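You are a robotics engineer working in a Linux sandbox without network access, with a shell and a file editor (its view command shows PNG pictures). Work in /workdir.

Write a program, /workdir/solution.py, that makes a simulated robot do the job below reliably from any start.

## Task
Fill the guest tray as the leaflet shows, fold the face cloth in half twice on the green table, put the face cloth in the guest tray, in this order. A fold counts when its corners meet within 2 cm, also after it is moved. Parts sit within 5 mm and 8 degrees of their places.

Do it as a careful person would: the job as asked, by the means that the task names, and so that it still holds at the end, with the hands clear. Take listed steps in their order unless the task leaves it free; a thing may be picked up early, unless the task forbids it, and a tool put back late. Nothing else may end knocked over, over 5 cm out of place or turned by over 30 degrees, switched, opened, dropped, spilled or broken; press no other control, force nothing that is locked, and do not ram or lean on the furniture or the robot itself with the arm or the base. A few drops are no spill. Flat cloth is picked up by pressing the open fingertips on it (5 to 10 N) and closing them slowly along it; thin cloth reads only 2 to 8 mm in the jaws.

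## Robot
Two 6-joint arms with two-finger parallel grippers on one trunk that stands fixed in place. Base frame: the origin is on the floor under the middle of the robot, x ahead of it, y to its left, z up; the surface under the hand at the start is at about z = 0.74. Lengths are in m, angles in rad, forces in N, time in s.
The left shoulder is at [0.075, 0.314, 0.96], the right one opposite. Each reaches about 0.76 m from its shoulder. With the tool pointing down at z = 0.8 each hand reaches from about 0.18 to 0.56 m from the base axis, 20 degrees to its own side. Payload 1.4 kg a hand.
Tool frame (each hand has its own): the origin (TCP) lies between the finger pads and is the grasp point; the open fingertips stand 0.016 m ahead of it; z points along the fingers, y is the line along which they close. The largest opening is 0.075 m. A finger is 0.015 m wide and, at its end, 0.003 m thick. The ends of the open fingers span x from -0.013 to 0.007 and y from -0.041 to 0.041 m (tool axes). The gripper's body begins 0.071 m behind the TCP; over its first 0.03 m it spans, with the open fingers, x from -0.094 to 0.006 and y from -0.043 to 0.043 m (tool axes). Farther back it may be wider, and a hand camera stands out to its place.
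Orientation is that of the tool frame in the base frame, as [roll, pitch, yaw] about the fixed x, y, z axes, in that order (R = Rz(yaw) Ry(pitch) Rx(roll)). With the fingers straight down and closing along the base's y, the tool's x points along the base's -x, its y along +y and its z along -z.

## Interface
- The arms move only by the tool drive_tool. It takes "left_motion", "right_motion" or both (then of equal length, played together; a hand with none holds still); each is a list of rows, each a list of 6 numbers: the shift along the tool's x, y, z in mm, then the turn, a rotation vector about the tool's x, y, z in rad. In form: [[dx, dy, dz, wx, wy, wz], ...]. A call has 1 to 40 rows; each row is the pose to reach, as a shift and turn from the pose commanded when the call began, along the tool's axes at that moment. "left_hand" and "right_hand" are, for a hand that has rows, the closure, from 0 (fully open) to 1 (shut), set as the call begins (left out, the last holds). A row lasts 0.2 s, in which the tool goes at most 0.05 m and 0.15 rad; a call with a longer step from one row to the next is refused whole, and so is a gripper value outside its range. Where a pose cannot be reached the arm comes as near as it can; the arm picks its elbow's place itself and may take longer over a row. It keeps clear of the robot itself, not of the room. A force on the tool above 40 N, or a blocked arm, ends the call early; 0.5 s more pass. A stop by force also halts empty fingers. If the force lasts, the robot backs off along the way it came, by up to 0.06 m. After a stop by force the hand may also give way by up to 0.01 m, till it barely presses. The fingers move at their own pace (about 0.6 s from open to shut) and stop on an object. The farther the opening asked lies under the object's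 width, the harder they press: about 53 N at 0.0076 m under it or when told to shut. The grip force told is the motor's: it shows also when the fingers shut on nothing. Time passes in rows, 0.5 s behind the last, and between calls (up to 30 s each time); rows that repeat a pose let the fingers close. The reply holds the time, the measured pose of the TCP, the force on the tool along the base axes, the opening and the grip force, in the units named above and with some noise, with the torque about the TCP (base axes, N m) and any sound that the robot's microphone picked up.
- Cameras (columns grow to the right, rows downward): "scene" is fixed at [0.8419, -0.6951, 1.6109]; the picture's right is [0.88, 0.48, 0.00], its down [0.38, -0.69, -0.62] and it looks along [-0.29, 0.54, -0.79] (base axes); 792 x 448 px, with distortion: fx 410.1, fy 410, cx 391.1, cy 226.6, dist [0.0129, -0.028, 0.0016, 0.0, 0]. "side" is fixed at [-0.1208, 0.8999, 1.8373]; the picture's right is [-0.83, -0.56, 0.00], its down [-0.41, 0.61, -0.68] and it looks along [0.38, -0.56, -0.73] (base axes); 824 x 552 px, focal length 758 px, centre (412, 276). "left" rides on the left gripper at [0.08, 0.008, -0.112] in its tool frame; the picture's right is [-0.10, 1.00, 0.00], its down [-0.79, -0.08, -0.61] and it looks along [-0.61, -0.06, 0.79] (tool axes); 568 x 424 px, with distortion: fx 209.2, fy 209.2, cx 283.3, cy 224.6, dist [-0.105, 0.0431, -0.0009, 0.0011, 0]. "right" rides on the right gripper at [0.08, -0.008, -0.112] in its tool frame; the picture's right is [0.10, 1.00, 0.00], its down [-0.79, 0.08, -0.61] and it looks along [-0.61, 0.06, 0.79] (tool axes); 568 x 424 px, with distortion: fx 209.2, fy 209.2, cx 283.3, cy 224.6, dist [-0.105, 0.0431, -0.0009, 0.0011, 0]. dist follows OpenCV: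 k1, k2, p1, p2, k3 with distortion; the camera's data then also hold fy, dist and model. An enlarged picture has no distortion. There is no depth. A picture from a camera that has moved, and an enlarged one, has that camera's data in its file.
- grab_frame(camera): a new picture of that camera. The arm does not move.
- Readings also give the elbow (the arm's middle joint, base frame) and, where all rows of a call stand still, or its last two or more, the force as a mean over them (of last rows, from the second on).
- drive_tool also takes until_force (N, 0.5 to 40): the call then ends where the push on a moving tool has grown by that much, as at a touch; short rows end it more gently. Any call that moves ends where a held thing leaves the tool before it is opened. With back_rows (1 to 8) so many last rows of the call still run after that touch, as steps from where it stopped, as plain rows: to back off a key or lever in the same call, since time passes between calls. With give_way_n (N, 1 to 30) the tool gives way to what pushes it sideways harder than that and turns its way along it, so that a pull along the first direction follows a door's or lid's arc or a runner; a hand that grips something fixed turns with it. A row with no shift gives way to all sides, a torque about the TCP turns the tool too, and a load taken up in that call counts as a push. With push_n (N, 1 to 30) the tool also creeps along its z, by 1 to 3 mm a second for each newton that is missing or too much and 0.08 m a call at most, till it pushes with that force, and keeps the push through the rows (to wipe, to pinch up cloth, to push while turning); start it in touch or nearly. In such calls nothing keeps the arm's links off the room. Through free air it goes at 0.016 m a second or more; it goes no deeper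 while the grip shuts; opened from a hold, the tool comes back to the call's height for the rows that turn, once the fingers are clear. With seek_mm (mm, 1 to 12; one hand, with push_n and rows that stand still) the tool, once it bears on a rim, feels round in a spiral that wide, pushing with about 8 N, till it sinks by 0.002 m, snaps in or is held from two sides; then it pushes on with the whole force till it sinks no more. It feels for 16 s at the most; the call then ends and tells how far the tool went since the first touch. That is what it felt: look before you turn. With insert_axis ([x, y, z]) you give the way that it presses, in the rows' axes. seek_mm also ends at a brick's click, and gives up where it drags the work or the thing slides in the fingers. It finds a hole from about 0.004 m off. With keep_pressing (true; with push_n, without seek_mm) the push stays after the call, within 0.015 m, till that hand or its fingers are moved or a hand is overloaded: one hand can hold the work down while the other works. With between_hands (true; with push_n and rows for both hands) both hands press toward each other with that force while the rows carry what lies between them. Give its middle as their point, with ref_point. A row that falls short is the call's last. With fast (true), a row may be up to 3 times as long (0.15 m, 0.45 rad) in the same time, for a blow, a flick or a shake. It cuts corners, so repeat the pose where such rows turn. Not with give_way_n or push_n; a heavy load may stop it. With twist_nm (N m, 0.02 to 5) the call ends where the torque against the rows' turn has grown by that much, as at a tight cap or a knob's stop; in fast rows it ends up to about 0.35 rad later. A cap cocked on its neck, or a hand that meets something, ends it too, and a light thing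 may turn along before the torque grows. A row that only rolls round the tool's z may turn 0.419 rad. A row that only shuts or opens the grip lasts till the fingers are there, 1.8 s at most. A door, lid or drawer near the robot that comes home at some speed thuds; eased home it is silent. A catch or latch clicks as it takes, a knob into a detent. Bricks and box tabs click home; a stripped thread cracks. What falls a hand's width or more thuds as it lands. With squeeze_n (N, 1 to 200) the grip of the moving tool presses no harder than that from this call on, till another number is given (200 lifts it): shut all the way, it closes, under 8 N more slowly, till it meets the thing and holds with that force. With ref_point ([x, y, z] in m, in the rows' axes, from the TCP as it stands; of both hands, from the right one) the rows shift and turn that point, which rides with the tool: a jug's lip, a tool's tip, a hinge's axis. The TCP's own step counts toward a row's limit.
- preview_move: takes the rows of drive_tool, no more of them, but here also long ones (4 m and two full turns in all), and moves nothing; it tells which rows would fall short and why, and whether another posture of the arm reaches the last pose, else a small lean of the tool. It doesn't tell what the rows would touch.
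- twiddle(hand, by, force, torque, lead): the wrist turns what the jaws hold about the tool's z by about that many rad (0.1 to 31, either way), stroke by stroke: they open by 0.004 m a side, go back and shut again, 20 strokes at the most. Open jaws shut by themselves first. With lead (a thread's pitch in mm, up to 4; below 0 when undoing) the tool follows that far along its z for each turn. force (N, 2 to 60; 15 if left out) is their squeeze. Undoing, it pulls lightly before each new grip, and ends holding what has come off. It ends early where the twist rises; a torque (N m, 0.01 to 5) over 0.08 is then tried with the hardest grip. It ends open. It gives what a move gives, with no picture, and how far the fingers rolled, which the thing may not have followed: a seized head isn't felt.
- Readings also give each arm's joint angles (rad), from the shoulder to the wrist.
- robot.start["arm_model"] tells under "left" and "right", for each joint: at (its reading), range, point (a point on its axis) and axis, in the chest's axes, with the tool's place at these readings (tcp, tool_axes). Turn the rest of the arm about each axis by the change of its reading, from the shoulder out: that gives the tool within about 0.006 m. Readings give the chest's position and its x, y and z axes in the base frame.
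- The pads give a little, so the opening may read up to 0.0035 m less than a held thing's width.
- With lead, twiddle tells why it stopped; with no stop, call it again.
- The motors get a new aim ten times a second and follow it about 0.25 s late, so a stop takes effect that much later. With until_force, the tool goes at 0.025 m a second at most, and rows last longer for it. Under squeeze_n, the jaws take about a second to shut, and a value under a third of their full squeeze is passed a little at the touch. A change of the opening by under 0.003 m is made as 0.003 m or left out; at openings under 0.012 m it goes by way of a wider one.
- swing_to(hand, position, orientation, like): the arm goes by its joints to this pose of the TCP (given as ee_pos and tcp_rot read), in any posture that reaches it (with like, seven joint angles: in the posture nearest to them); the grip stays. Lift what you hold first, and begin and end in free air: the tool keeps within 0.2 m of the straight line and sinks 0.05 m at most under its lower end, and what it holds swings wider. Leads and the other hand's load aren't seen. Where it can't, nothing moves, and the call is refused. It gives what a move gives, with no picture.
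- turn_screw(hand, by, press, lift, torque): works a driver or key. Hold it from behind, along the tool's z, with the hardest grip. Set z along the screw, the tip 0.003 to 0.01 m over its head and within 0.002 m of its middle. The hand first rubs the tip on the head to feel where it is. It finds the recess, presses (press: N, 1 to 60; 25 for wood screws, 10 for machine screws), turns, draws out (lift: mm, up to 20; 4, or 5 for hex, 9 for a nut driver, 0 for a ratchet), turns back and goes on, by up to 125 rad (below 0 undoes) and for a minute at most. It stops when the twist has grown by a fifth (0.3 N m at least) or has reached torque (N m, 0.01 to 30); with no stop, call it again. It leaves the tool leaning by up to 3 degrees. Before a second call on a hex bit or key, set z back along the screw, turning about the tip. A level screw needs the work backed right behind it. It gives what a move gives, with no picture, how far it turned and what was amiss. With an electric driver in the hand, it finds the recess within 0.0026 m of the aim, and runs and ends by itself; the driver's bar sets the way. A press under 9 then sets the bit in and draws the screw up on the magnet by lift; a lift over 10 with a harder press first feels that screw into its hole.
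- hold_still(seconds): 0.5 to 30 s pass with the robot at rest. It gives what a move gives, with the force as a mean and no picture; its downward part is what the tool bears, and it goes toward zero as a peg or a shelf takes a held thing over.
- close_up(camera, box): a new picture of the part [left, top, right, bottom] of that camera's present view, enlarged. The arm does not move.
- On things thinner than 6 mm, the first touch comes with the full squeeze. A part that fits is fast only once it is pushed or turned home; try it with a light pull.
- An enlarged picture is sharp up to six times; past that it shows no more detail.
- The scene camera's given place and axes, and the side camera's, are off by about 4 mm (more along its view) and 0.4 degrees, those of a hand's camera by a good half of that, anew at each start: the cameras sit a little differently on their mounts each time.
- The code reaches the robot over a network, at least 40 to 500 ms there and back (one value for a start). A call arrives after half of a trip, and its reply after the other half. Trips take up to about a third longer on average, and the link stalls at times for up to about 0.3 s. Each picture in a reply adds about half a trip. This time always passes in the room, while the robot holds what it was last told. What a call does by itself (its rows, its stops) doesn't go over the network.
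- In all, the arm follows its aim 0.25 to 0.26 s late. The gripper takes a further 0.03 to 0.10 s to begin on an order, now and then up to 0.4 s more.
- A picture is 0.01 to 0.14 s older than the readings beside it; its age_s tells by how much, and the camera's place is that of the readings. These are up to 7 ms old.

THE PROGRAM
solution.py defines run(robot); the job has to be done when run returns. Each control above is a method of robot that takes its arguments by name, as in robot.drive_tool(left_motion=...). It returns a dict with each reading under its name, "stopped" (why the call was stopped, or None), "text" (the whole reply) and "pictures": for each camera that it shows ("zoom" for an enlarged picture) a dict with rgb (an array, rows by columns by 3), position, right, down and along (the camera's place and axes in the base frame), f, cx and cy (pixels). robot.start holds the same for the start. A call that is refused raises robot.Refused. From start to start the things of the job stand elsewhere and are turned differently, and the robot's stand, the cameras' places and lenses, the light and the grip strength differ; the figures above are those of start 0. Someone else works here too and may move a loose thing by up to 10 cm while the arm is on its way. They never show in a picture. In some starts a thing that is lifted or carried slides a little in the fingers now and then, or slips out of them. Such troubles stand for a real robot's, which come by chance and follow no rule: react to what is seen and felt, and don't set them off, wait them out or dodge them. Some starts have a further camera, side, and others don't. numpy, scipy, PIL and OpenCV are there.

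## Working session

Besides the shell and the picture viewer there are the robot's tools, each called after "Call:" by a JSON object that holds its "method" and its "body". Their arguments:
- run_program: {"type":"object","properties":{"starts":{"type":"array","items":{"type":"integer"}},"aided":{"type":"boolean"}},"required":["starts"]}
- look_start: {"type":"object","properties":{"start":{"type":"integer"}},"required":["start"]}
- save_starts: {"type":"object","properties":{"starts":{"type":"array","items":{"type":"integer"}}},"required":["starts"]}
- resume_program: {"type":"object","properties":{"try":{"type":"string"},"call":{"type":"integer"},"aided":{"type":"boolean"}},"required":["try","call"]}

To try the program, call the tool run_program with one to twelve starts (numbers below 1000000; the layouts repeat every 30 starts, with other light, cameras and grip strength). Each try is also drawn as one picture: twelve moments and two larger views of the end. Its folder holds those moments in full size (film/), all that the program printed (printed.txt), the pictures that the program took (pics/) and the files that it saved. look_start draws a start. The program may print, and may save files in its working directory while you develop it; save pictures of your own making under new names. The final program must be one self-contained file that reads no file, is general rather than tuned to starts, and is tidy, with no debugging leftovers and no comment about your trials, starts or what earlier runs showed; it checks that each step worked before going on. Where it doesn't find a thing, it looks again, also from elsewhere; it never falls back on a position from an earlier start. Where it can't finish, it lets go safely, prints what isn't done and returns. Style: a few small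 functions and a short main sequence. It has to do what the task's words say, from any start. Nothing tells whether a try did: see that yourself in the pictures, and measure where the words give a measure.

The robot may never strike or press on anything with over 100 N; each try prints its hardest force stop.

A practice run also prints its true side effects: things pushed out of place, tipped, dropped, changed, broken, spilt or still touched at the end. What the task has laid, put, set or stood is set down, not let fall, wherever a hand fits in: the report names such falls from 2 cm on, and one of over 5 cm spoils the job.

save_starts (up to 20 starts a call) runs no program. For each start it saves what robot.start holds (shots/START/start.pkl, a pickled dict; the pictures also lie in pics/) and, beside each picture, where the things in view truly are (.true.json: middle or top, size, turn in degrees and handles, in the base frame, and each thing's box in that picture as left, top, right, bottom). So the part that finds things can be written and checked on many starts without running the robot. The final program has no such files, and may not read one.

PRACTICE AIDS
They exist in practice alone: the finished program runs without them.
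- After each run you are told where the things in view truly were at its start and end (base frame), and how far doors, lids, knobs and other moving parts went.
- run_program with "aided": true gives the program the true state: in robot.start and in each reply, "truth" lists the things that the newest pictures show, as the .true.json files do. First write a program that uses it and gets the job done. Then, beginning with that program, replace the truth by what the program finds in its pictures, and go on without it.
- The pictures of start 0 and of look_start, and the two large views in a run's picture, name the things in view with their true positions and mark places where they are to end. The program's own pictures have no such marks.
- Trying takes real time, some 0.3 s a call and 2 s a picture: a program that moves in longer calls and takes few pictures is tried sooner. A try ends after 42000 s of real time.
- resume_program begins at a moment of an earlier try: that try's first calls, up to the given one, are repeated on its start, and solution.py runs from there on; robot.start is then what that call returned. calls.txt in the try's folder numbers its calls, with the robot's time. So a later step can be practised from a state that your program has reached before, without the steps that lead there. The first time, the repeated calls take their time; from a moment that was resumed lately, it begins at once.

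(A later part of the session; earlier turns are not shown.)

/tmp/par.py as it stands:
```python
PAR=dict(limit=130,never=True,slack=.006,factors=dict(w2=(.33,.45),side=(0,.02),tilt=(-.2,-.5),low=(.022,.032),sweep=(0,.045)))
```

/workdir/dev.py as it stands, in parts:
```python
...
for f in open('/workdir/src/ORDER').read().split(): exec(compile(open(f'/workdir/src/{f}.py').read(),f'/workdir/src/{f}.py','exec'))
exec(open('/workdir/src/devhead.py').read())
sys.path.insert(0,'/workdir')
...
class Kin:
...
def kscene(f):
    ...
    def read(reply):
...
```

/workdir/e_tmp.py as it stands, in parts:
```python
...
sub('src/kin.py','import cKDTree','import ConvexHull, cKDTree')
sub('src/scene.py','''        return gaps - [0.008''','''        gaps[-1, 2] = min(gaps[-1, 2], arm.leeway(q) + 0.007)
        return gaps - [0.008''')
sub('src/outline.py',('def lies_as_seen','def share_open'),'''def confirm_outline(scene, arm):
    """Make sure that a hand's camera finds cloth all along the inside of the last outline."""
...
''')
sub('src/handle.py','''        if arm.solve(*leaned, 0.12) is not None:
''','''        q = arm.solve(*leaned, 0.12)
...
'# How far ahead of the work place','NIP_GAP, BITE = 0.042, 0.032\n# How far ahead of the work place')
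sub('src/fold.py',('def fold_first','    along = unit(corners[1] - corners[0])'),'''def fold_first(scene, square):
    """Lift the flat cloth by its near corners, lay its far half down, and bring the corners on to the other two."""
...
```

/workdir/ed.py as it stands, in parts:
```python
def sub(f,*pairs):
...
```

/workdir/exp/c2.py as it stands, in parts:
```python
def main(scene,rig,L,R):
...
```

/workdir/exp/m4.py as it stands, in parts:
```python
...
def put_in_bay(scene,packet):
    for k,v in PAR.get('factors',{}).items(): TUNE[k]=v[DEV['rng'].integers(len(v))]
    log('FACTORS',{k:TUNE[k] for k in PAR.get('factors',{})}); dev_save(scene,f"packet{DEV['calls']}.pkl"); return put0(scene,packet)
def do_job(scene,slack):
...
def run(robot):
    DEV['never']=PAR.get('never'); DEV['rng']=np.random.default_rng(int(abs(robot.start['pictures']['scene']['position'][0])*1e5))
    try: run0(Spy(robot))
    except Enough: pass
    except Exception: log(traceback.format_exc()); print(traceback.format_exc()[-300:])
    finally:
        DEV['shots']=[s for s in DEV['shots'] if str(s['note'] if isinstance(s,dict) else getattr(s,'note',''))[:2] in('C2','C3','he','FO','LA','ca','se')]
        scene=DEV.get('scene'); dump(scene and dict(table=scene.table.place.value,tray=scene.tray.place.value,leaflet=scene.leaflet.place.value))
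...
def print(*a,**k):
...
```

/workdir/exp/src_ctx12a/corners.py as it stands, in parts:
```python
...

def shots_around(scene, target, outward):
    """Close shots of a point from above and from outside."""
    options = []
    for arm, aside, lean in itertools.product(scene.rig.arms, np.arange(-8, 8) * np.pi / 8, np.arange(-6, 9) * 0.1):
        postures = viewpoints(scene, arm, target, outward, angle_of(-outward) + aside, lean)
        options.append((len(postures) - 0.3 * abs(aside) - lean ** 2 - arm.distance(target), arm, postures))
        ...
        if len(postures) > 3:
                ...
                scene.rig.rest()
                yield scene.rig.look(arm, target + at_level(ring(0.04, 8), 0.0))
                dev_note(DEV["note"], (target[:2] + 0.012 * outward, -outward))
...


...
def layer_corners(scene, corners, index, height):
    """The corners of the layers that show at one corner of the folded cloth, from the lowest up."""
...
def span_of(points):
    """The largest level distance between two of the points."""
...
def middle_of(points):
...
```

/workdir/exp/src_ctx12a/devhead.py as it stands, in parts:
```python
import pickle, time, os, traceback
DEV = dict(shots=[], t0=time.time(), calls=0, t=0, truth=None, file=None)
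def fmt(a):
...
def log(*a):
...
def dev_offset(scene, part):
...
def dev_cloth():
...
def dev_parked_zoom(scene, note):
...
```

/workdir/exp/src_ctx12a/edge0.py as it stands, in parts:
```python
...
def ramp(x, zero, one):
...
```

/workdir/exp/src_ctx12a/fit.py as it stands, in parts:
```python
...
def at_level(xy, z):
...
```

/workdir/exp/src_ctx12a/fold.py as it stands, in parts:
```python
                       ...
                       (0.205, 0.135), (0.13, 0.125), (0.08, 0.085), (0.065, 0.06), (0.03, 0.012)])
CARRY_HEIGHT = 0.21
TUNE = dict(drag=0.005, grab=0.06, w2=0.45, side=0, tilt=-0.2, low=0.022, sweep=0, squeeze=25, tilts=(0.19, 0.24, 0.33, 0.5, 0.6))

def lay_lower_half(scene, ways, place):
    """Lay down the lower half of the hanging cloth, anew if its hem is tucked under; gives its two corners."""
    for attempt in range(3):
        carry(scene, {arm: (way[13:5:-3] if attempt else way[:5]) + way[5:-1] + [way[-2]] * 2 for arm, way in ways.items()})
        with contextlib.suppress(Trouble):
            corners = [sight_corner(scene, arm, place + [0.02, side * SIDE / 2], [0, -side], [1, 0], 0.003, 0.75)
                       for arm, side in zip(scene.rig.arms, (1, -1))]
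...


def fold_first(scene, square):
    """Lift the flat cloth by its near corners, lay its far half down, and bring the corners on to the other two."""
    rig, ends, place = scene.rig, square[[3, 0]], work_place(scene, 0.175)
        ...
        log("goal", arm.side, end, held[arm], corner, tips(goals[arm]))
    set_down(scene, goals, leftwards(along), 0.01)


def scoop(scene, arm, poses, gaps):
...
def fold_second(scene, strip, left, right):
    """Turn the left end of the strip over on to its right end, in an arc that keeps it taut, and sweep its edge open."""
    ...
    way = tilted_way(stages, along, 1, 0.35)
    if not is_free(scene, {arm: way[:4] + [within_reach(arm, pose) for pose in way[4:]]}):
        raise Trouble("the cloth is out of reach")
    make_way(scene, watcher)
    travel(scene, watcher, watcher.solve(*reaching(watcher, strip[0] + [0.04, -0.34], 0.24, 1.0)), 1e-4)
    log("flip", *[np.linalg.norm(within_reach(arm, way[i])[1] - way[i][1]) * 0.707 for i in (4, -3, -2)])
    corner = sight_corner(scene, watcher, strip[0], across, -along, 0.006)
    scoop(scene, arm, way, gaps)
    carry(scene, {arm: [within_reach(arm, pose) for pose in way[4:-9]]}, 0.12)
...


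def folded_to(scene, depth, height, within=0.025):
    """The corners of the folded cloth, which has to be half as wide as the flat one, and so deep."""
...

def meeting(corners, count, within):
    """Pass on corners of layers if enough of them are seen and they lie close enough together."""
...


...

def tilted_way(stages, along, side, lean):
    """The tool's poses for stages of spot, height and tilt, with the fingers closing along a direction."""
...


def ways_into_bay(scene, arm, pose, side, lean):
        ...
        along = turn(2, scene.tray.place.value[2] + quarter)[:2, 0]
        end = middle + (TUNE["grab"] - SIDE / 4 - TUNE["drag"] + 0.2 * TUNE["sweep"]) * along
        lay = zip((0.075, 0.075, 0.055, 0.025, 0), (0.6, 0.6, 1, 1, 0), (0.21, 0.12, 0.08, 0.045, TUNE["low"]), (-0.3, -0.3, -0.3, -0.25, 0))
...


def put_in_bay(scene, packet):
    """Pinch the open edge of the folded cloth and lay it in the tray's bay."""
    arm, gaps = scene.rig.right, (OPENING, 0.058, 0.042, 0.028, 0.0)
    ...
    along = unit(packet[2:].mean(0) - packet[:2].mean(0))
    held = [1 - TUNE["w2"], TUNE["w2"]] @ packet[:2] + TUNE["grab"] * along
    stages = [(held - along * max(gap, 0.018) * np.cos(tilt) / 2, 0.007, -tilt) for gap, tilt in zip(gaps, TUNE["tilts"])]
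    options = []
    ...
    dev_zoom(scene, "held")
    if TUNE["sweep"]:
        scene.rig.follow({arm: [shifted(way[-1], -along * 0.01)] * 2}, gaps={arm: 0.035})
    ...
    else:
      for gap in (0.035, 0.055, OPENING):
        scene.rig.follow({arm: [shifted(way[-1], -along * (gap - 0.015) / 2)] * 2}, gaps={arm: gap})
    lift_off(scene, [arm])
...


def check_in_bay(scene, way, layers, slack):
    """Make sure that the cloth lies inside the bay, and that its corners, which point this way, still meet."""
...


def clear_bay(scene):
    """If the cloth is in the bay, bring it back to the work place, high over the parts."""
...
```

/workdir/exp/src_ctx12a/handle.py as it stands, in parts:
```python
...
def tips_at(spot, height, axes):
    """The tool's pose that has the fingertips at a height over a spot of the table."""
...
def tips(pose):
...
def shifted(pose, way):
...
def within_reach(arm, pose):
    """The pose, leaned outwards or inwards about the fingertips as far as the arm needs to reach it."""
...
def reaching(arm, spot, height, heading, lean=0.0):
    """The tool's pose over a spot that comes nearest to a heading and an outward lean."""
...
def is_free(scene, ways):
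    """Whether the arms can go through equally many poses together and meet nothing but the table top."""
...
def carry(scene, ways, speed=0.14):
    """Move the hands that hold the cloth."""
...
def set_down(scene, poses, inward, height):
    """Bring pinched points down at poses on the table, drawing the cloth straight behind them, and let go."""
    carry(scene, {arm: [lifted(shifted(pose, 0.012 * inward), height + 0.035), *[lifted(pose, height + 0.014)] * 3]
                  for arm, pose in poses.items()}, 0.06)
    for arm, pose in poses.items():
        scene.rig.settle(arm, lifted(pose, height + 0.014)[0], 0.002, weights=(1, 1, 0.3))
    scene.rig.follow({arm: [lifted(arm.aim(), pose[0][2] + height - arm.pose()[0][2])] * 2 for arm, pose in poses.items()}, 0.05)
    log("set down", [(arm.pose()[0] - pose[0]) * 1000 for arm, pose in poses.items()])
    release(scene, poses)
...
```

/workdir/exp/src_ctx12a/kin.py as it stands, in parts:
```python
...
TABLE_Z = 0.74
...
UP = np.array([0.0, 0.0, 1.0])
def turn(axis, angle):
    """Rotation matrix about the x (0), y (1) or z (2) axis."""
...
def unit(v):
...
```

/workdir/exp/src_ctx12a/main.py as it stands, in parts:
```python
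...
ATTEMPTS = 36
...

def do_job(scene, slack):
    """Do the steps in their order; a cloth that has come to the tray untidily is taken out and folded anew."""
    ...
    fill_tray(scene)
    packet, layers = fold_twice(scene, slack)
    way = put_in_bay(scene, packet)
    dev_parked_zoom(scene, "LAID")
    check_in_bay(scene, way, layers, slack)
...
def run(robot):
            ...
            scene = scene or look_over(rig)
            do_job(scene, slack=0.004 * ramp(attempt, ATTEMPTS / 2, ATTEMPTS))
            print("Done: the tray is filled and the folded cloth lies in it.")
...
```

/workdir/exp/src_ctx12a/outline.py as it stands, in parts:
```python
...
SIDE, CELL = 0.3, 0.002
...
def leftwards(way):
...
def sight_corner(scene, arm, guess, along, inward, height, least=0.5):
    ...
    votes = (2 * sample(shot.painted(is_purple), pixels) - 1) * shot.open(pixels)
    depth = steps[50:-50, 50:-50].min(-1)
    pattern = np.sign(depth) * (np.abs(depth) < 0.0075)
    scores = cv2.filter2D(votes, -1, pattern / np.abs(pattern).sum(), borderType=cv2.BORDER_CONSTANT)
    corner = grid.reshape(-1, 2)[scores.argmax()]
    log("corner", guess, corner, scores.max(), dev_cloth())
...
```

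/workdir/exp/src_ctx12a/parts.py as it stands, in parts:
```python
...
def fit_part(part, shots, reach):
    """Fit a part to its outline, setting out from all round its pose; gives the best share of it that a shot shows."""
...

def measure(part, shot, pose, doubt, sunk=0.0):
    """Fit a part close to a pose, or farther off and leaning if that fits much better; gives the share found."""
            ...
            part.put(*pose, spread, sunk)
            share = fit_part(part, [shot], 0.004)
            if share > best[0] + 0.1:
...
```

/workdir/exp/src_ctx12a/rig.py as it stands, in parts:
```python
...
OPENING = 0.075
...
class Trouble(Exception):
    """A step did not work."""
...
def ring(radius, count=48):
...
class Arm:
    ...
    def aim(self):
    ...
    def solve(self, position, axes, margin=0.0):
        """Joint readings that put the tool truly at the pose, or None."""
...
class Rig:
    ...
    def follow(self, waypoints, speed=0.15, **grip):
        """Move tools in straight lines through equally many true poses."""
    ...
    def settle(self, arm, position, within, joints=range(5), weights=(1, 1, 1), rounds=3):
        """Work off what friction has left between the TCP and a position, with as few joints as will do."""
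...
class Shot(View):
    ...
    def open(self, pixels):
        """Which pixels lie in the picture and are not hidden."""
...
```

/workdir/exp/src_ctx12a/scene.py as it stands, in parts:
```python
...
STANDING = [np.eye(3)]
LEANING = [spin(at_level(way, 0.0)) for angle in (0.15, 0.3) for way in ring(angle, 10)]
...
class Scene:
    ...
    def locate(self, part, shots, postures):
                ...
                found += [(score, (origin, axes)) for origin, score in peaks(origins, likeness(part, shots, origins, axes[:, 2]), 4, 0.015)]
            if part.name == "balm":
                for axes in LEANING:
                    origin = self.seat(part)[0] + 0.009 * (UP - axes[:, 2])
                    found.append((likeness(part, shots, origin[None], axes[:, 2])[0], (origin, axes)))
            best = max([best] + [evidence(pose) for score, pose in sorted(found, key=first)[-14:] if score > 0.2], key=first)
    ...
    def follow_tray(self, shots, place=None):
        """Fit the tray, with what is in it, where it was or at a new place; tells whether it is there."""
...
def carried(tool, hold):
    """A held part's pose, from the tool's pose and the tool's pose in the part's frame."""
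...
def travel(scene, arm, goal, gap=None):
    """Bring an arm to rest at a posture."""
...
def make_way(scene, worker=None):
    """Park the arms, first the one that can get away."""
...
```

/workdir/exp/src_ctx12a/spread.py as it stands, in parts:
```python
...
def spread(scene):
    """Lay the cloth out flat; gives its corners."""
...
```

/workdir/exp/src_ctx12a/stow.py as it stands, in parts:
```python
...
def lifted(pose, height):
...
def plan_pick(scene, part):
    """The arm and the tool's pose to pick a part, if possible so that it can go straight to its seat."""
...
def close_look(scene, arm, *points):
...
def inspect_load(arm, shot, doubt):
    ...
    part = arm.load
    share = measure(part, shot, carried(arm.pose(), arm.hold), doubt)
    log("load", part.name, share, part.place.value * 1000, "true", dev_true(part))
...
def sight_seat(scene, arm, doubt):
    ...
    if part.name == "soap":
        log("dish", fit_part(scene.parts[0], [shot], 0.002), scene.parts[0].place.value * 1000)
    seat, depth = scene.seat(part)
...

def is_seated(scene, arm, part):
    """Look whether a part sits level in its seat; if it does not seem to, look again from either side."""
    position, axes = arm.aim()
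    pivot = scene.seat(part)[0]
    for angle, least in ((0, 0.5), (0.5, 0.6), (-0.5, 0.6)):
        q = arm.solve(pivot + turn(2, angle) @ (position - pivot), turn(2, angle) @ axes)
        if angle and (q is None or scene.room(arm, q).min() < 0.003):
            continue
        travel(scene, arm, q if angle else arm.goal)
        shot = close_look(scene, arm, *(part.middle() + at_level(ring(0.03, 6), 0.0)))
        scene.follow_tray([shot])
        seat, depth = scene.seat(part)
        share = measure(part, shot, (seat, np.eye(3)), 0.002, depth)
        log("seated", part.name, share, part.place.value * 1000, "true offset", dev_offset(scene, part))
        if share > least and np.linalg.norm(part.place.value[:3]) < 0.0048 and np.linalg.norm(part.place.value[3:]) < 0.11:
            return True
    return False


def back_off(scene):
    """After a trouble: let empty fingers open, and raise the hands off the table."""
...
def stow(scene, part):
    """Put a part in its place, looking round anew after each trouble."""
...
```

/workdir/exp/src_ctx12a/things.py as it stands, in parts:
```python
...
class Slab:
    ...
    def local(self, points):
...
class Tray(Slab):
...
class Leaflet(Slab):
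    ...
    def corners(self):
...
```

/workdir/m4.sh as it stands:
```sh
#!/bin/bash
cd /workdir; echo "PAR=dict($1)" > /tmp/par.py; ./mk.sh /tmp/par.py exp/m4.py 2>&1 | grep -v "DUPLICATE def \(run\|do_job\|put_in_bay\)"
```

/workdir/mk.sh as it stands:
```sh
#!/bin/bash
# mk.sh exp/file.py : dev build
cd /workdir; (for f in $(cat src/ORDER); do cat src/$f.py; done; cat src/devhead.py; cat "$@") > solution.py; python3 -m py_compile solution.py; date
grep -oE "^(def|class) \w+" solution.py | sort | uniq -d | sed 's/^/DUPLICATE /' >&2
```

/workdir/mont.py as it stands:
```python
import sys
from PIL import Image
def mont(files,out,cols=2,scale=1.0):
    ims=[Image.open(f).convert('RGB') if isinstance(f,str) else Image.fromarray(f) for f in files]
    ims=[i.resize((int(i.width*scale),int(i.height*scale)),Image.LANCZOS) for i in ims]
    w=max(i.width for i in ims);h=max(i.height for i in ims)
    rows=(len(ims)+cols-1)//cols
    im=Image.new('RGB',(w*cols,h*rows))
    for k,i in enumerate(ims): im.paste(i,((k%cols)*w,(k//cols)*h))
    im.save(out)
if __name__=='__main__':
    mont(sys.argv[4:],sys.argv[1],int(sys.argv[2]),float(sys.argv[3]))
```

```bash
cd /workdir && python3 - <<'E'
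from ed import sub
sub('src/fold.py',
('CARRY_HEIGHT = 0.21','\n\ndef lay_lower_half'),
'''# Where the fingertips go to lay the packet down: inwards from its open edge, aside of the bay's middle, and how high.
LAY_PACKET = ((0.055, 0.022, 0.21), (0.055, 0.022, 0.12), (0.035, 0.03, 0.08), (0.005, 0.03, 0.045), (-0.02, 0.012, 0.022))
MEET = 0.018
''',
'''    """Lift the flat cloth by its near corners, lay its far half down, and bring the corners on to the other two."""''',
'''    """Lift the flat cloth by its near corners and lay them on the other two; gives the lower layer's right corner."""''',
'''    set_down(scene, goals, leftwards(along), 0.01)
''','''    set_down(scene, goals, leftwards(along), 0.01)
    return at_level(corners[1] + 0.004 * leftwards(along), TABLE_Z)
''',
'''    if not is_free(scene, {arm: way[:4] + [within_reach(arm, pose) for pose in way[4:]]}):
        raise Trouble("the cloth is out of reach")
    make_way(scene, watcher)
    travel(scene, watcher, watcher.solve(*reaching(watcher, strip[0] + [0.04, -0.34], 0.24, 1.0)), 1e-4)
''','''    make_way(scene, watcher)
    travel(scene, watcher, watcher.solve(*reaching(watcher, strip[0] + [0.04, -0.34], 0.24, 1.0)), 1e-4)
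    if not is_free(scene, {arm: way[:4] + [within_reach(arm, pose) for pose in way[4:]]}):
        raise Trouble("the cloth is out of reach")
''',
('def meeting(','def tilted_way'),
'''def several(corners):
    """Whether these are corners of more than one layer, and not just the top and the bottom of one."""
    return len(corners) > 1 and (span_of(corners) > 0.005 or np.ptp(corners[:, 2]) > 0.0085)


def meeting(corners, enough, within):
    """Make sure that enough corners of layers are seen and that they lie close together."""
    if not enough or span_of(corners) > within:
        raise Trouble("the corners of the cloth do not meet")


def fold_twice(scene, within):
    """Spread the cloth and fold it, looking at the layers' corners after each fold; gives the packet's corners."""
    square = spread(scene)
    log("FLAT", dev_cloth())
    lowest = fold_first(scene, square)
    dev_parked_zoom(scene, "FOLD1")
    strip = folded_to(scene, SIDE, 0.006)
    DEV["note"] = "C1"
    left = layer_corners(scene, strip, 3, 0.008)
    meeting(left, len(left) > 1, within + 0.0005)
    DEV["note"] = "C0"
    right = layer_corners(scene, strip, 0, 0.008)
    right = right if several(right) else np.r_[[lowest], right]
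    meeting(right, len(right) > 1, within + 0.0005)
    right[:, :2] += fold_second(scene, strip, middle_of(left), middle_of(right))
    dev_parked_zoom(scene, "FOLD2")
    packet = folded_to(scene, SIDE / 2, 0.012)
    DEV["note"] = "C2"
    layers = layer_corners(scene, packet, 0, 0.014)
    log("LAYERS", right, layers)
    meeting(np.r_[right, layers], several(layers), within)
    return packet


''',
('        end = middle + (TUNE','        with contextlib.suppress(Trouble):\n            way[:4]'),
'''        way = [tips_at(tips(pose) - 0.03 * unit(pose[1][:, 1] * [side, side, 0]), height, pose[1]) for height in (0.09, 0.21)]
        way += tilted_way([(middle + back * along + aside * leftwards(along), height, -0.5) for back, aside, height in LAY_PACKET],
                          along, side, lean)
''',
'''    """Pinch the open edge of the folded cloth and lay it in the tray's bay."""''',
'''    """Pinch the open edge of the folded cloth and lay it in the tray's bay; gives the way that its corners point."""''',
'''[1 - TUNE["w2"], TUNE["w2"]] @ packet[:2] + TUNE["grab"] * along''','''[0.63, 0.37] @ packet[:2] + 0.06 * along''',
'''zip(gaps, TUNE["tilts"])''','''zip(gaps, (0.19, 0.24, 0.33, 0.5, 0.6))''',
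('    if TUNE["sweep"]:','        scene.rig.follow({arm: [shifted(way[-1], -along * (gap'),'    for gap in (0.035, 0.055, OPENING):\n',
('def check_in_bay','def clear_bay'),
'''def check_in_bay(scene, way, within):
    """Make sure that the cloth lies inside the bay, and that its corners, which point this way, still meet."""
    packet = folded_to(scene, SIDE / 2, 0.018, 0.035)
    log("INSIDE", *[f(scene.tray.local(at_level(scene.outline, TABLE_Z))[:, :2] - Tray.bay, 0) for f in (np.min, np.max)])
    if np.abs(scene.tray.local(at_level(scene.outline, TABLE_Z))[:, :2] - Tray.bay).max() > 0.108:
        raise Trouble("the cloth lies on the tray's rim")
    DEV["note"] = "C3"
    layers = layer_corners(scene, packet, (packet @ way).argmax(), 0.02)
    meeting(layers, several(layers), within)


''')
sub('src/main.py',
'def do_job(scene, slack):','def do_job(scene, within):',
'''    packet, layers = fold_twice(scene, slack)
    way = put_in_bay(scene, packet)
''','''    way = put_in_bay(scene, fold_twice(scene, within))
''',
'check_in_bay(scene, way, layers, slack)','check_in_bay(scene, way, within)',
'do_job(scene, slack=0.004 * ramp(attempt, ATTEMPTS / 2, ATTEMPTS))','do_job(scene, MEET + 0.002 * ramp(attempt, ATTEMPTS / 2, ATTEMPTS))')
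sub('src/handle.py',
'''    carry(scene, {arm: [lifted(shifted(pose, 0.012 * inward), height + 0.035), *[lifted(pose, height + 0.014)] * 3]
                  for arm, pose in poses.items()}, 0.06)
    for arm, pose in poses.items():
        scene.rig.settle(arm, lifted(pose, height + 0.014)[0], 0.002, weights=(1, 1, 0.3))
    scene.rig.follow({arm: [lifted(arm.aim(), pose[0][2] + height - arm.pose()[0][2])] * 2 for arm, pose in poses.items()}, 0.05)
''','''    poses = {arm: within_reach(arm, lifted(pose, height + 0.014)) for arm, pose in poses.items()}
    carry(scene, {arm: [within_reach(arm, lifted(shifted(pose, 0.012 * inward), 0.021)), pose, pose, pose]
                  for arm, pose in poses.items()}, 0.06)
    for arm, pose in poses.items():
        scene.rig.settle(arm, pose[0], 0.002, weights=(1, 1, 0.3))
    scene.rig.follow({arm: [lifted(arm.aim(), pose[0][2] - 0.014 - arm.pose()[0][2])] * 2 for arm, pose in poses.items()}, 0.05)
''')
sub('src/outline.py',
('    depth = steps[50:-50, 50:-50].min(-1)','    corner = grid.reshape'),
'''    depths = [(steps[50:-50, 50:-50] @ turn(2, angle)[:2, :2]).min(-1) for angle in (-0.13, 0, 0.13)]
    patterns = [np.sign(depth) * (np.abs(depth) < 0.0075) for depth in depths]
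    scores = np.max([cv2.filter2D(votes, -1, p / np.abs(p).sum(), borderType=cv2.BORDER_CONSTANT) for p in patterns], 0)
''')
sub('src/parts.py','def measure(part, shot, pose, doubt, sunk=0.0):','def measure(part, shots, pose, doubt, sunk=0.0):','share = fit_part(part, [shot], 0.004)','share = fit_part(part, shots, 0.004)')
sub('src/stow.py','share = measure(part, shot, carried(','share = measure(part, [shot], carried(',
('def is_seated','def back_off'),
'''def is_seated(scene, arm, part):
    """Look whether a part sits level in its seat; if it does not seem to, look again from several sides."""
    def sits(shots, within):
        scene.follow_tray(shots)
        seat, depth = scene.seat(part)
        share = measure(part, shots, (seat, np.eye(3)), 0.002, depth)
        log("seated", len(shots), part.name, share, part.place.value * 1000, "true offset", dev_offset(scene, part))
        return share > 0.5 and np.linalg.norm(part.place.value[:3]) < within and np.linalg.norm(part.place.value[3:]) < 0.11
    middle = part.middle()
    if sits([close_look(scene, arm, *(middle + at_level(ring(0.03, 6), 0.0)))], 0.0048) and not DEV.get("doubt"):
        return True
    with contextlib.suppress(Trouble):
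        return sits(list(shots_around(scene, middle, unit(arm.base[:2] - middle[:2]), 0.07)), 0.0055)
    return False


''',
'''        log("dish", fit_part(scene.parts[0], [shot], 0.002), scene.parts[0].place.value * 1000)''','''        fit_part(scene.parts[0], [shot], 0.002)''')
sub('src/corners.py','def shots_around(scene, target, outward):','def shots_around(scene, target, outward, radius=0.04):','at_level(ring(0.04, 8), 0.0))','at_level(ring(radius, 8), 0.0))')
sub('src/scene.py','''            if part.name == "balm":
                for axes in LEANING:
                    origin = self.seat(part)[0] + 0.009 * (UP - axes[:, 2])
''','''            if part.name != "soap" or self.parts[0].stowed:
                for axes in STANDING + LEANING:
                    origin = self.seat(part)[0] + 0.009 * (UP - axes[:, 2]) + part.radius * np.hypot(*axes[:2, 2]) * UP
''')
sub('src/devhead.py','truth=None, file=None)','truth=None, file=None, note="around")')
sub('exp/m4.py',"    for k,v in PAR.get('factors',{}).items(): TUNE[k]=v[DEV['rng'].integers(len(v))]\n    log('FACTORS',{k:TUNE[k] for k in PAR.get('factors',{})}); ","    log('FACTORS',{}); ","DEV['never']=PAR.get('never');","DEV['never']=PAR.get('never'); DEV['doubt']=PAR.get('doubt');","'ca','se')","'ca','se','ar')")
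E
cat src/rig.py
```

```text
# ----------------------------------------------------------------- the robot

OPENING = 0.075
TIP = 0.016
BACKLASH = np.array([2.5, 0.5, 0.3, 0.5, 2.0, 1.2]) / 1000


class Trouble(Exception):
    """A step did not work."""


class Slip(Trouble):
    """What was between the fingers has left them."""


class Unknown:
    """Numbers that are fitted to pictures, with a Gaussian prior."""

    def __init__(self, value, spread):
        self.value = np.array(value, float)
        self.prior = self.value.copy()
        self.spread = np.broadcast_to(spread, self.value.shape)


def spin(vector):
    return cv2.Rodrigues(np.array(vector, float))[0]


def ring(radius, count=48):
    angles = np.arange(count) * 2 * np.pi / count
    return radius * np.c_[np.cos(angles), np.sin(angles)]


def block(low, high, step=0.015):
    """Points that fill a box."""
    spans = [np.linspace(a, b, int(np.ceil(abs(b - a) / step)) + 1) for a, b in zip(low, high)]
    return np.stack(np.meshgrid(*spans, indexing="ij"), -1).reshape(-1, len(spans))


def rod(a, b, radius):
    """Points on a cylinder from a to b."""
    across = np.linalg.svd(np.subtract(b, a)[None])[2][1:]
    return (np.linspace(a, b, 5)[:, None] + ring(radius, 8) @ across).reshape(-1, 3)


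def plate(*sections):
    """Points on a finger from its sections (z, least x, inner y, outer y)."""
    cuts = np.concatenate([np.linspace(a, b, 4) for a, b in zip(sections, sections[1:])])
    return np.concatenate([block((x, inner, z), (0.006, outer, z)) for z, x, inner, outer in cuts])


FINGER = [plate((TIP, -0.005, 0, 0.003), (-0.012, -0.031, 0.001, 0.007)),
          plate((-0.012, -0.031, 0.001, 0.007), (-0.037, -0.054, 0.002, 0.016)),
          plate((-0.037, -0.054, 0.002, 0.016), (-0.053, -0.096, 0.004, 0.022), (-0.085, -0.096, 0.005, 0.029))]
HAND = [block((-0.096, -0.046, -0.102), (0.006, 0.046, -0.066), 0.025),
        rod((-0.044, 0, -0.1), (-0.044, 0, -0.17), 0.032),
        block((-0.02, -0.014, -0.13), (0.08, 0.014, -0.118), 0.03),
        block((-0.012, -0.018, -0.012), (0.012, 0.018, 0.012)) @ turn(1, 0.66) + [0.0875, 0, -0.123]]


def hand_solids(position, axes, gap):
    """The fingers, the gripper's body and, last, its camera, as convex clouds of points."""
    fingers = [(piece + [0, gap / 2, 0]) * [1, s, 1] for piece in FINGER for s in (1, -1)]
    return [points @ axes.T + position for points in fingers + HAND]


HULL = np.concatenate(hand_solids(0, np.eye(3), 0.05))
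HULL = HULL[ConvexHull(HULL).vertices]
TRUNK = [block((-0.08, -0.42, 0.81), (0.13, 0.42, 0.88), 0.08), rod((0, 0, 0.88), (0, 0, 1.7), 0.04)]


class Arm:
    """An arm's readings, its command, and the calibration that gives its true pose."""

    def __init__(self, side, start):
        self.side = side
        self.base = np.array([BASE_X, SIDES[side] * BASE_Y, SHOULDER_Z])
        self.limits = np.delete(start["arm_model"][side]["range"], 2, 0) + [0.03, -0.03]
        self.limits[2, 0] = FOREARM_BEND + 0.12
        self.offsets = Unknown([0, 0.012, 0, 0, 0, 0], [0.015, 0.015, 0.015, 0.07, 0.03, 0.05])
        self.stand = Unknown([0, 0, 0, 0, -0.015], [0.015, 0.005, 0.005, 0.01, 0.01])
        self.mount = Unknown(np.zeros(6), [0.003] * 3 + [0.004] * 3)
        self.way, self.trim = np.ones(6), np.zeros(6)
        self.read(start)
        self.goal = self.q.copy()
        self.sent = self.adrift = self.parked = self.parked_bulk = self.load = self.hold = None

    def read(self, reply):
        self.reading = np.delete(reply[self.side + "_joint angles"], 2)
        self.q = self.reading - BACKLASH * self.way
        self.gap = reply[self.side + "_finger_gap"]

    def bend(self, q):
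        """How far the joints truly are from their readings."""
        pitch = q[1] + q[2] + q[3]
        return self.offsets.value + [0, 0, 0, 0.012 * np.sin(pitch), 0.0075 * (q[4] - np.pi / 2) * np.cos(pitch), 0]

    def pose(self, q=None):
        """True TCP position and tool axes."""
        q = self.q if q is None else q
        position, axes = forward(self.side, q + self.bend(q))
        tilt = spin([*self.stand.value[3:], 0])
        return tilt @ (position - self.base) + self.base + self.stand.value[:3], tilt @ axes

    def aim(self):
        return self.pose(self.goal)

    def solve(self, position, axes, margin=0.0):
        """Joint readings that put the tool truly at the pose, or None."""
        tilt = spin([*self.stand.value[3:], 0])
        q = inverse(self.side, (position - self.base - self.stand.value[:3]) @ tilt + self.base, tilt.T @ axes)
        if q is not None:
            q = q - self.bend(q - self.bend(q))
            if np.all(q > self.limits[:, 0] + margin) and np.all(q < self.limits[:, 1] - margin):
                return q
        return None

    def bearing(self, point):
        return np.arctan2(point[1] - self.base[1], point[0] - self.base[0])

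    def distance(self, point):
        return np.hypot(point[1] - self.base[1], point[0] - self.base[0])

    def solids(self, q=None, gap=None):
        """The links and the hand as convex clouds of points."""
        q = self.q if q is None else q
        out = turn(2, -SIDES[self.side] * q[0])[:, 0]
        pitches = np.cumsum(q[1:4]) - [0, FOREARM_BEND, 0]
        links = np.outer(np.sin(pitches), out) + np.outer(np.cos(pitches), UP)
        shoulder = self.base + SHOULDER_OUT * out
        elbow, wrist, knuckle = shoulder + np.cumsum(links * [[UPPER_ARM], [FOREARM], [WRIST]], 0)
        over, ahead = (np.sin(a) * UP - np.cos(a) * out for a in pitches[1:])
        return [rod(shoulder - 0.05 * links[0], elbow + 0.05 * links[0], 0.05),
                rod(elbow + 0.03 * over - 0.04 * links[1], wrist + 0.035 * links[1], 0.055),
                rod(knuckle - 0.04 * ahead, knuckle + 0.1 * ahead, 0.043),
                *hand_solids(*self.pose(q), self.gap if gap is None else gap)]

    def leeway(self, q):
        """How much nearer to its trunk the robot would let the hand come."""
        position, axes = forward(self.side, q)
        return box_distance(HULL @ axes.T + position, *TRUNK[0][[0, -1]]).min() - 0.036

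    def bulk(self, q):
        return cKDTree(np.concatenate(self.solids(q)))

    def lead(self):
        """What the command must be ahead of the goal for the joints to overcome their friction."""
        reach = self.distance(forward(self.side, self.goal)[0])
        up = np.array([5.5, 7 + 32 * reach, 15, 14.5, 13.5, 13]) / 1000
        down = np.array([5.5, max(75 * reach - 4.5, 12), 21, 15.5, 14, 13]) / 1000
        return np.where(self.way > 0, up, -down) + self.way * BACKLASH + self.trim

    def command(self, goal):
        """Take the next goal; the joint command that brings the arm there."""
        step = goal - self.goal
        back = step * self.way < -0.0005
        self.way[back] *= -1
        self.trim[back] = 0
        self.goal = goal.copy()
        return goal + self.lead()

    def nudge(self, step):
        """Aim the resting joints a small step on, with the lead that they were found to need."""
        back, on = step * self.way < 0, step * self.way > 0
        self.trim += self.goal - self.q
        self.trim[on] = (np.maximum(self.trim * self.way, -0.003) * self.way)[on]
        self.way[back] *= -1
        self.trim[back] = -0.002 * self.way[back]
        self.goal = self.q + step


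class Rig:
    """Moves the arms along joint paths, and takes pictures."""

    def __init__(self, robot):
        self.robot = robot
        self.arms = self.left, self.right = [Arm(side, robot.start) for side in SIDES]
        self.scene_error = Unknown(np.zeros(6), [0.004, 0.004, 0.008] + [0.007] * 3)
        self.tints, self.screen = {}, None
        self.lenses = {camera: View(robot.start["pictures"][camera]) for camera in ("scene", *SIDES)}
        for arm in self.arms:
            position, axes = forward(arm.side, np.delete(robot.start["arm_model"][arm.side]["at"], 2))
            lens = self.lenses[arm.side]
            arm.eye = (lens.position - position) @ axes, axes.T @ lens.axes
            self.take_over(arm)

    def read(self, reply):
        for arm in self.arms:
            arm.read(reply)
        return reply

    def take_over(self, arm):
        """Command the pose where the arm is, so that the commanded pose is known."""
        arm.sent, arm.adrift = forward(arm.side, arm.reading), True
        with contextlib.suppress(self.robot.Refused):
            reply = self.robot.swing_to(hand=arm.side, position=arm.sent[0].tolist(),
                                        orientation=Rotation.from_matrix(arm.sent[1]).as_euler("xyz").tolist(),
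                                        like=np.insert(arm.reading, 2, 0).tolist())
            arm.adrift = bool(self.read(reply)["stopped"])
        arm.goal, arm.trim = arm.q.copy(), np.zeros(6)

    def play(self, paths, gaps=None, squeeze=None):
        """Run equally long joint paths, and set the finger gaps as they begin."""
        poses = {arm: [arm.sent] + [forward(arm.side, arm.command(q)) for q in path] for arm, path in paths.items()}
        poses = spaced(poses, 0.048, 0.145)
        for first in range(0, len(next(iter(poses.values()))), 40):
            call = {arm.side + "_hand": float(np.clip(1 - gap / OPENING, 0, 1)) for arm, gap in (gaps or {}).items()}
            call.update({"squeeze_n": squeeze} if squeeze else {})
            for arm in paths:
                origin, axes = arm.sent
                batch = poses[arm][first:first + 40]
                call[arm.side + "_motion"] = [
                    np.r_[(p - origin) @ axes * 1000, Rotation.from_matrix(axes.T @ r).as_rotvec()].tolist()
                    for p, r in batch]
                arm.sent = batch[-1]
            reply = self.read(self.robot.drive_tool(**call))
            misses = [float(miss) for miss in re.findall(r"short by ([\d.]+) m", reply["text"])]
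            if reply["stopped"] or misses:
                log("STOPPED", reply["stopped"], [t for t in reply["text"].split("\n") if "short" in t])
                for arm in self.arms:
                    self.take_over(arm)
                if "left the tool" in str(reply["stopped"]):
                    raise Slip("the load has slipped")
                if reply["stopped"] or max(misses) > 0.012:
                    raise Trouble("the move was cut short")
                return
        for arm in paths:
            if arm.adrift and arm.pose()[0][2] > TABLE_Z + 0.07:
                log("ADRIFT")
                self.take_over(arm)

    def follow(self, waypoints, speed=0.15, **grip):
        """Move tools in straight lines through equally many true poses."""
        poses = spaced({arm: [arm.aim(), *way] for arm, way in waypoints.items()}, speed / 5, min(speed, 0.11))
        paths = {arm: [arm.solve(*pose) for pose in way] for arm, way in poses.items()}
        if any(q is None for path in paths.values() for q in path):
            raise Trouble("a pose is out of reach")
        self.play(paths, **grip)

    def swing(self, goals, **grip):
        """Move arms evenly by their joints."""
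        count = 1 + int(max(np.abs(q - arm.goal).max() for arm, q in goals.items()) / 0.1)
        self.play({arm: np.linspace(arm.goal, q, count + 1)[1:] for arm, q in goals.items()}, **grip)

    def grip(self, gaps, squeeze=None, rows=3):
        self.play({arm: [arm.goal] * rows for arm in gaps}, gaps, squeeze)

    def rest(self, seconds=0.5):
        self.read(self.robot.hold_still(seconds=seconds))

    def settle(self, arm, position, within, joints=range(5), weights=(1, 1, 1), rounds=3):
        """Work off what friction has left between the TCP and a position, with as few joints as will do."""
        for _ in range(rounds):
            miss = (position - arm.pose()[0]) * weights
            log("miss", miss * 1000)
            if np.linalg.norm(miss) < within:
                break
            if np.abs(arm.goal - arm.q).max() > 0.025:
                self.follow({arm: [(arm.aim()[0] + 0.8 * miss, arm.aim()[1])] * 3})
                continue
            levers = jacobian(arm.side, arm.q)[:3] * np.c_[list(weights)]
            options = []
            for chosen in map(list, itertools.chain(*[itertools.combinations(joints, count) for count in (1, 2, 3)])):
                step = np.zeros(6)
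                step[chosen] = np.clip(np.linalg.lstsq(levers[:, chosen], miss, rcond=0.05)[0], -0.04, 0.04)
                cost = np.sum((miss - levers @ step) ** 2) + np.sum((0.002 * levers[:, chosen]) ** 2) + 0.03 ** 2 * step @ step
                options.append((cost, step))
            step = min(options, key=lambda option: option[0])[1]
            before, way = arm.q.copy(), arm.way.copy()
            arm.nudge(step)
            self.play({arm: [arm.goal] * 3})
            log("nudge", (step * 1000).round(1), ((arm.q - before) * 1000).round(1), way * arm.way, (arm.trim * arm.way * 1000).round(1))

    def other(self, arm):
        return self.left if arm is self.right else self.right

    def clearance(self, arm, points, neighbour=None):
        """Distance from points of one arm to the trunk, its own base and the other arm, parked unless given."""
        return np.minimum.reduce([box_distance(points, *TRUNK[0][[0, -1]]) - 0.012,
                                  box_distance(points - arm.base, (0, 0, -0.1), (0, 0, 0)) - 0.085,
                                  (neighbour or self.other(arm).parked_bulk).query(points, distance_upper_bound=0.07)[0] - 0.025])

    def look(self, arm=None, around=None):
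        """A picture from a hand's camera or the scene camera, enlarged to show the given points."""
        camera = arm.side if arm else "scene"
        lens = self.lenses[camera]
        box = None
        if around is not None:
            pixels = lens.project(around, eye_pose(arm, arm.q) if arm else None)
            middle, half = (pixels.max(0) + pixels.min(0)) / 2, np.ptp(pixels, axis=0) / 2
            half = lens.size * max(*(half / lens.size), 1 / 12)
            if half[0] < 0.45 * lens.size[0]:
                middle = np.clip(middle, half, lens.size - half)
                box = np.r_[middle - half, middle + half].round().astype(int).tolist()
        if box:
            picture = self.robot.close_up(camera=camera, box=box)["pictures"]["zoom"]
        else:
            picture = self.robot.grab_frame(camera=camera)["pictures"][camera]
        return Shot(picture, self, arm)


def spaced(poses, step, angle):
    """Poses after the first, with more in between, so that no tool goes farther than step or turns more than angle."""
    result = {arm: [] for arm in poses}
    for i in range(len(next(iter(poses.values()))) - 1):
        legs = {arm: (way[i + 1][0] - way[i][0], Rotation.from_matrix(way[i + 1][1] @ way[i][1].T).as_rotvec())
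                for arm, way in poses.items()}
        count = 1 + int(max(max(np.linalg.norm(d) / step, np.linalg.norm(w) / angle) for d, w in legs.values()))
        for arm, (d, w) in legs.items():
            position, axes = poses[arm][i]
            result[arm] += [(position + d * t, spin(w * t) @ axes) for t in np.arange(1, count + 1) / count]
    return result


def nudged(position, axes, error):
    return position + axes @ error[:3], axes @ spin(error[3:])


def eye_pose(arm, q):
    position, axes = arm.pose(q)
    return nudged(position + axes @ arm.eye[0], axes @ arm.eye[1], arm.mount.value)


class Shot(View):
    """A picture whose camera pose follows the calibration, with what the robot hides marked."""

    def __init__(self, picture, rig, arm):
        super().__init__(picture)
        self.arm, self.q = arm, arm.q.copy() if arm else None
        self.given, self.screen = (self.position, self.axes), rig.screen
        self.error = Unknown(np.zeros(6), [0.0007] * 3 + [0.0025] * 3) if arm else rig.scene_error
        self.unknowns = [self.error] + ([arm.offsets, arm.stand, arm.mount] if arm else [])
        self.position, self.axes = self.pose()
        self.smooth = cv2.GaussianBlur(self.rgb.astype(np.float32), (0, 0), 0.8)
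        self.hidden = np.zeros(self.rgb.shape[:2], np.uint8)
        for solid in TRUNK + [s for other in rig.arms for s in (other.solids()[3:-2] if other is arm else other.solids())]:
            self.hide(solid)
        self.tint = rig.tints[arm] = table_tint(self, rig.tints.get(arm))
        keep(self)

    def pose(self):
        return nudged(*(eye_pose(self.arm, self.q) if self.arm else self.given), self.error.value)

    def hide(self, solid, margin=0.001):
        solid = solid[(solid - self.position) @ self.axes[:, 2] > 0.02]
        if len(solid) > 2:
            hull = cv2.convexHull(np.clip(self.project(solid), -2e4, 2e4).astype(np.int32))
            cv2.fillConvexPoly(self.hidden, hull, 255)
            cv2.polylines(self.hidden, [hull], True, 255, int(3 + 2 * margin * self.scale(solid).mean()))

    def open(self, pixels):
        """Which pixels lie in the picture and are not hidden."""
        return self.inside(pixels, 2) & (sample(self.hidden, pixels) == 0)

    def sees(self, points):
        """Which points are hidden neither by the robot nor by the leaflet."""
        ways = self.position - points
        ways = ways * np.minimum(1, 0.27 / np.maximum(ways[..., 2:], 1e-3))
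        blocked = [self.screen.clearance(points + share * ways) < 0.01 for share in np.linspace(0.05, 1, 12)]
        return self.open(self.project(points)) & ~np.any(blocked, 0)

    def colours(self, pixels=None):
        """Colours relative to the table's."""
        return chroma(self.smooth if pixels is None else sample(self.smooth, pixels)) - self.tint

    def painted(self, paint):
        """How well each pixel suits a colour."""
        return paint(self.colours()).astype(np.float32)
```

```bash
cd /workdir && sed -i 's/job0(scene,slack+PAR.get(.slack.,0))/job0(scene,slack)/' exp/m4.py && ./m4.sh "limit=80,never=False,doubt=True" && python3 -c "import solution" && cat dry2.py | head -30; df -h /workdir | tail -1
```

```text
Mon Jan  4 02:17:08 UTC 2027
exec(open('/workdir/dev.py').read())
sc=kscene('066_start30/packet0.pkl'); DEV['say']=True
w=work_place(sc,.175); packet=w+np.array([[.02,-.15],[.168,-.15],[.168,.005],[.02,.005]])
def confirm_outline(*a): pass
sc.find_tray_again=lambda s:True; sc.overview=lambda:0; sc.rig.look=lambda *a:0
for sw in (0,.045):
    TUNE.update(sweep=sw,side=.02); way=put_in_bay(sc,packet)
def see_cloth(scene,h):
    make_way(scene); scene.outline=along_loop(scene.tray.world(at_level(Tray.bay+oblong(.15,.15),0.))[:,:2],.002)[0]; return scene.outline
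def layer_corners(scene,Q,i,h): return at_level(Q[[i,i]]+[[0,0],[.01,0]],.76)
check_in_bay(sc,way,None,0); t=time.time(); clear_bay(sc); print(time.time()-t); empty_hands(sc)
def is_seated(*a): return True
print(check_parts(sc))
/dev/vda        252G  6.4G   75G   8% /
```

```bash
cd /workdir && cat > dry3.py <<'E'
exec(open('/workdir/dev.py').read())
import glob
for f in sorted(glob.glob('runs/068_*/packet*.pkl'))[::6]:
    sc=kscene(f[5:]); DEV['say']=False
    out=[]
    for p in sc.parts[1:]:
        p.stowed=False
        arm,pose=plan_pick(sc,p); out.append((p.name,pose is not None)); p.stowed=True
        n=[]
        class X: pass
        sc.rig.look=lambda *a: n.append(1)
        try: list(shots_around(sc,p.middle(),unit(sc.rig.right.base[:2]-p.middle()[:2]),.07))
        except Trouble as t: n=[]
        out.append(len(n)); make_way(sc)
    print(f,out)
E
timeout 500 python3 dry3.py
```

```text
runs/068_start35/packet1343.pkl [('soap', True), 6, ('pot', True), 5, ('candle', True), 6, ('balm', True), 6]
runs/068_start37/packet1558.pkl [('soap', True), 6, ('pot', True), 0, ('candle', True), 0, ('balm', True), 5]
runs/068_start41/packet1367.pkl [('soap', True), 6, ('pot', True), 5, ('candle', True), 6, ('balm', True), 6]
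runs/068_start44/packet2146.pkl [('soap', True), 6, ('pot', True), 4, ('candle', True), 5, ('balm', True), 6]
runs/068_start46/packet1814.pkl [('soap', False), 5, ('pot', True), 5, ('candle', True), 6, ('balm', True), 6]
runs/068_start50/packet372.pkl [('soap', True), 4, ('pot', True), 6, ('candle', True), 6, ('balm', True), 6]
runs/068_start58/packet1098.pkl [('soap', True), 6, ('pot', True), 4, ('candle', True), 6, ('balm', True), 6]
```

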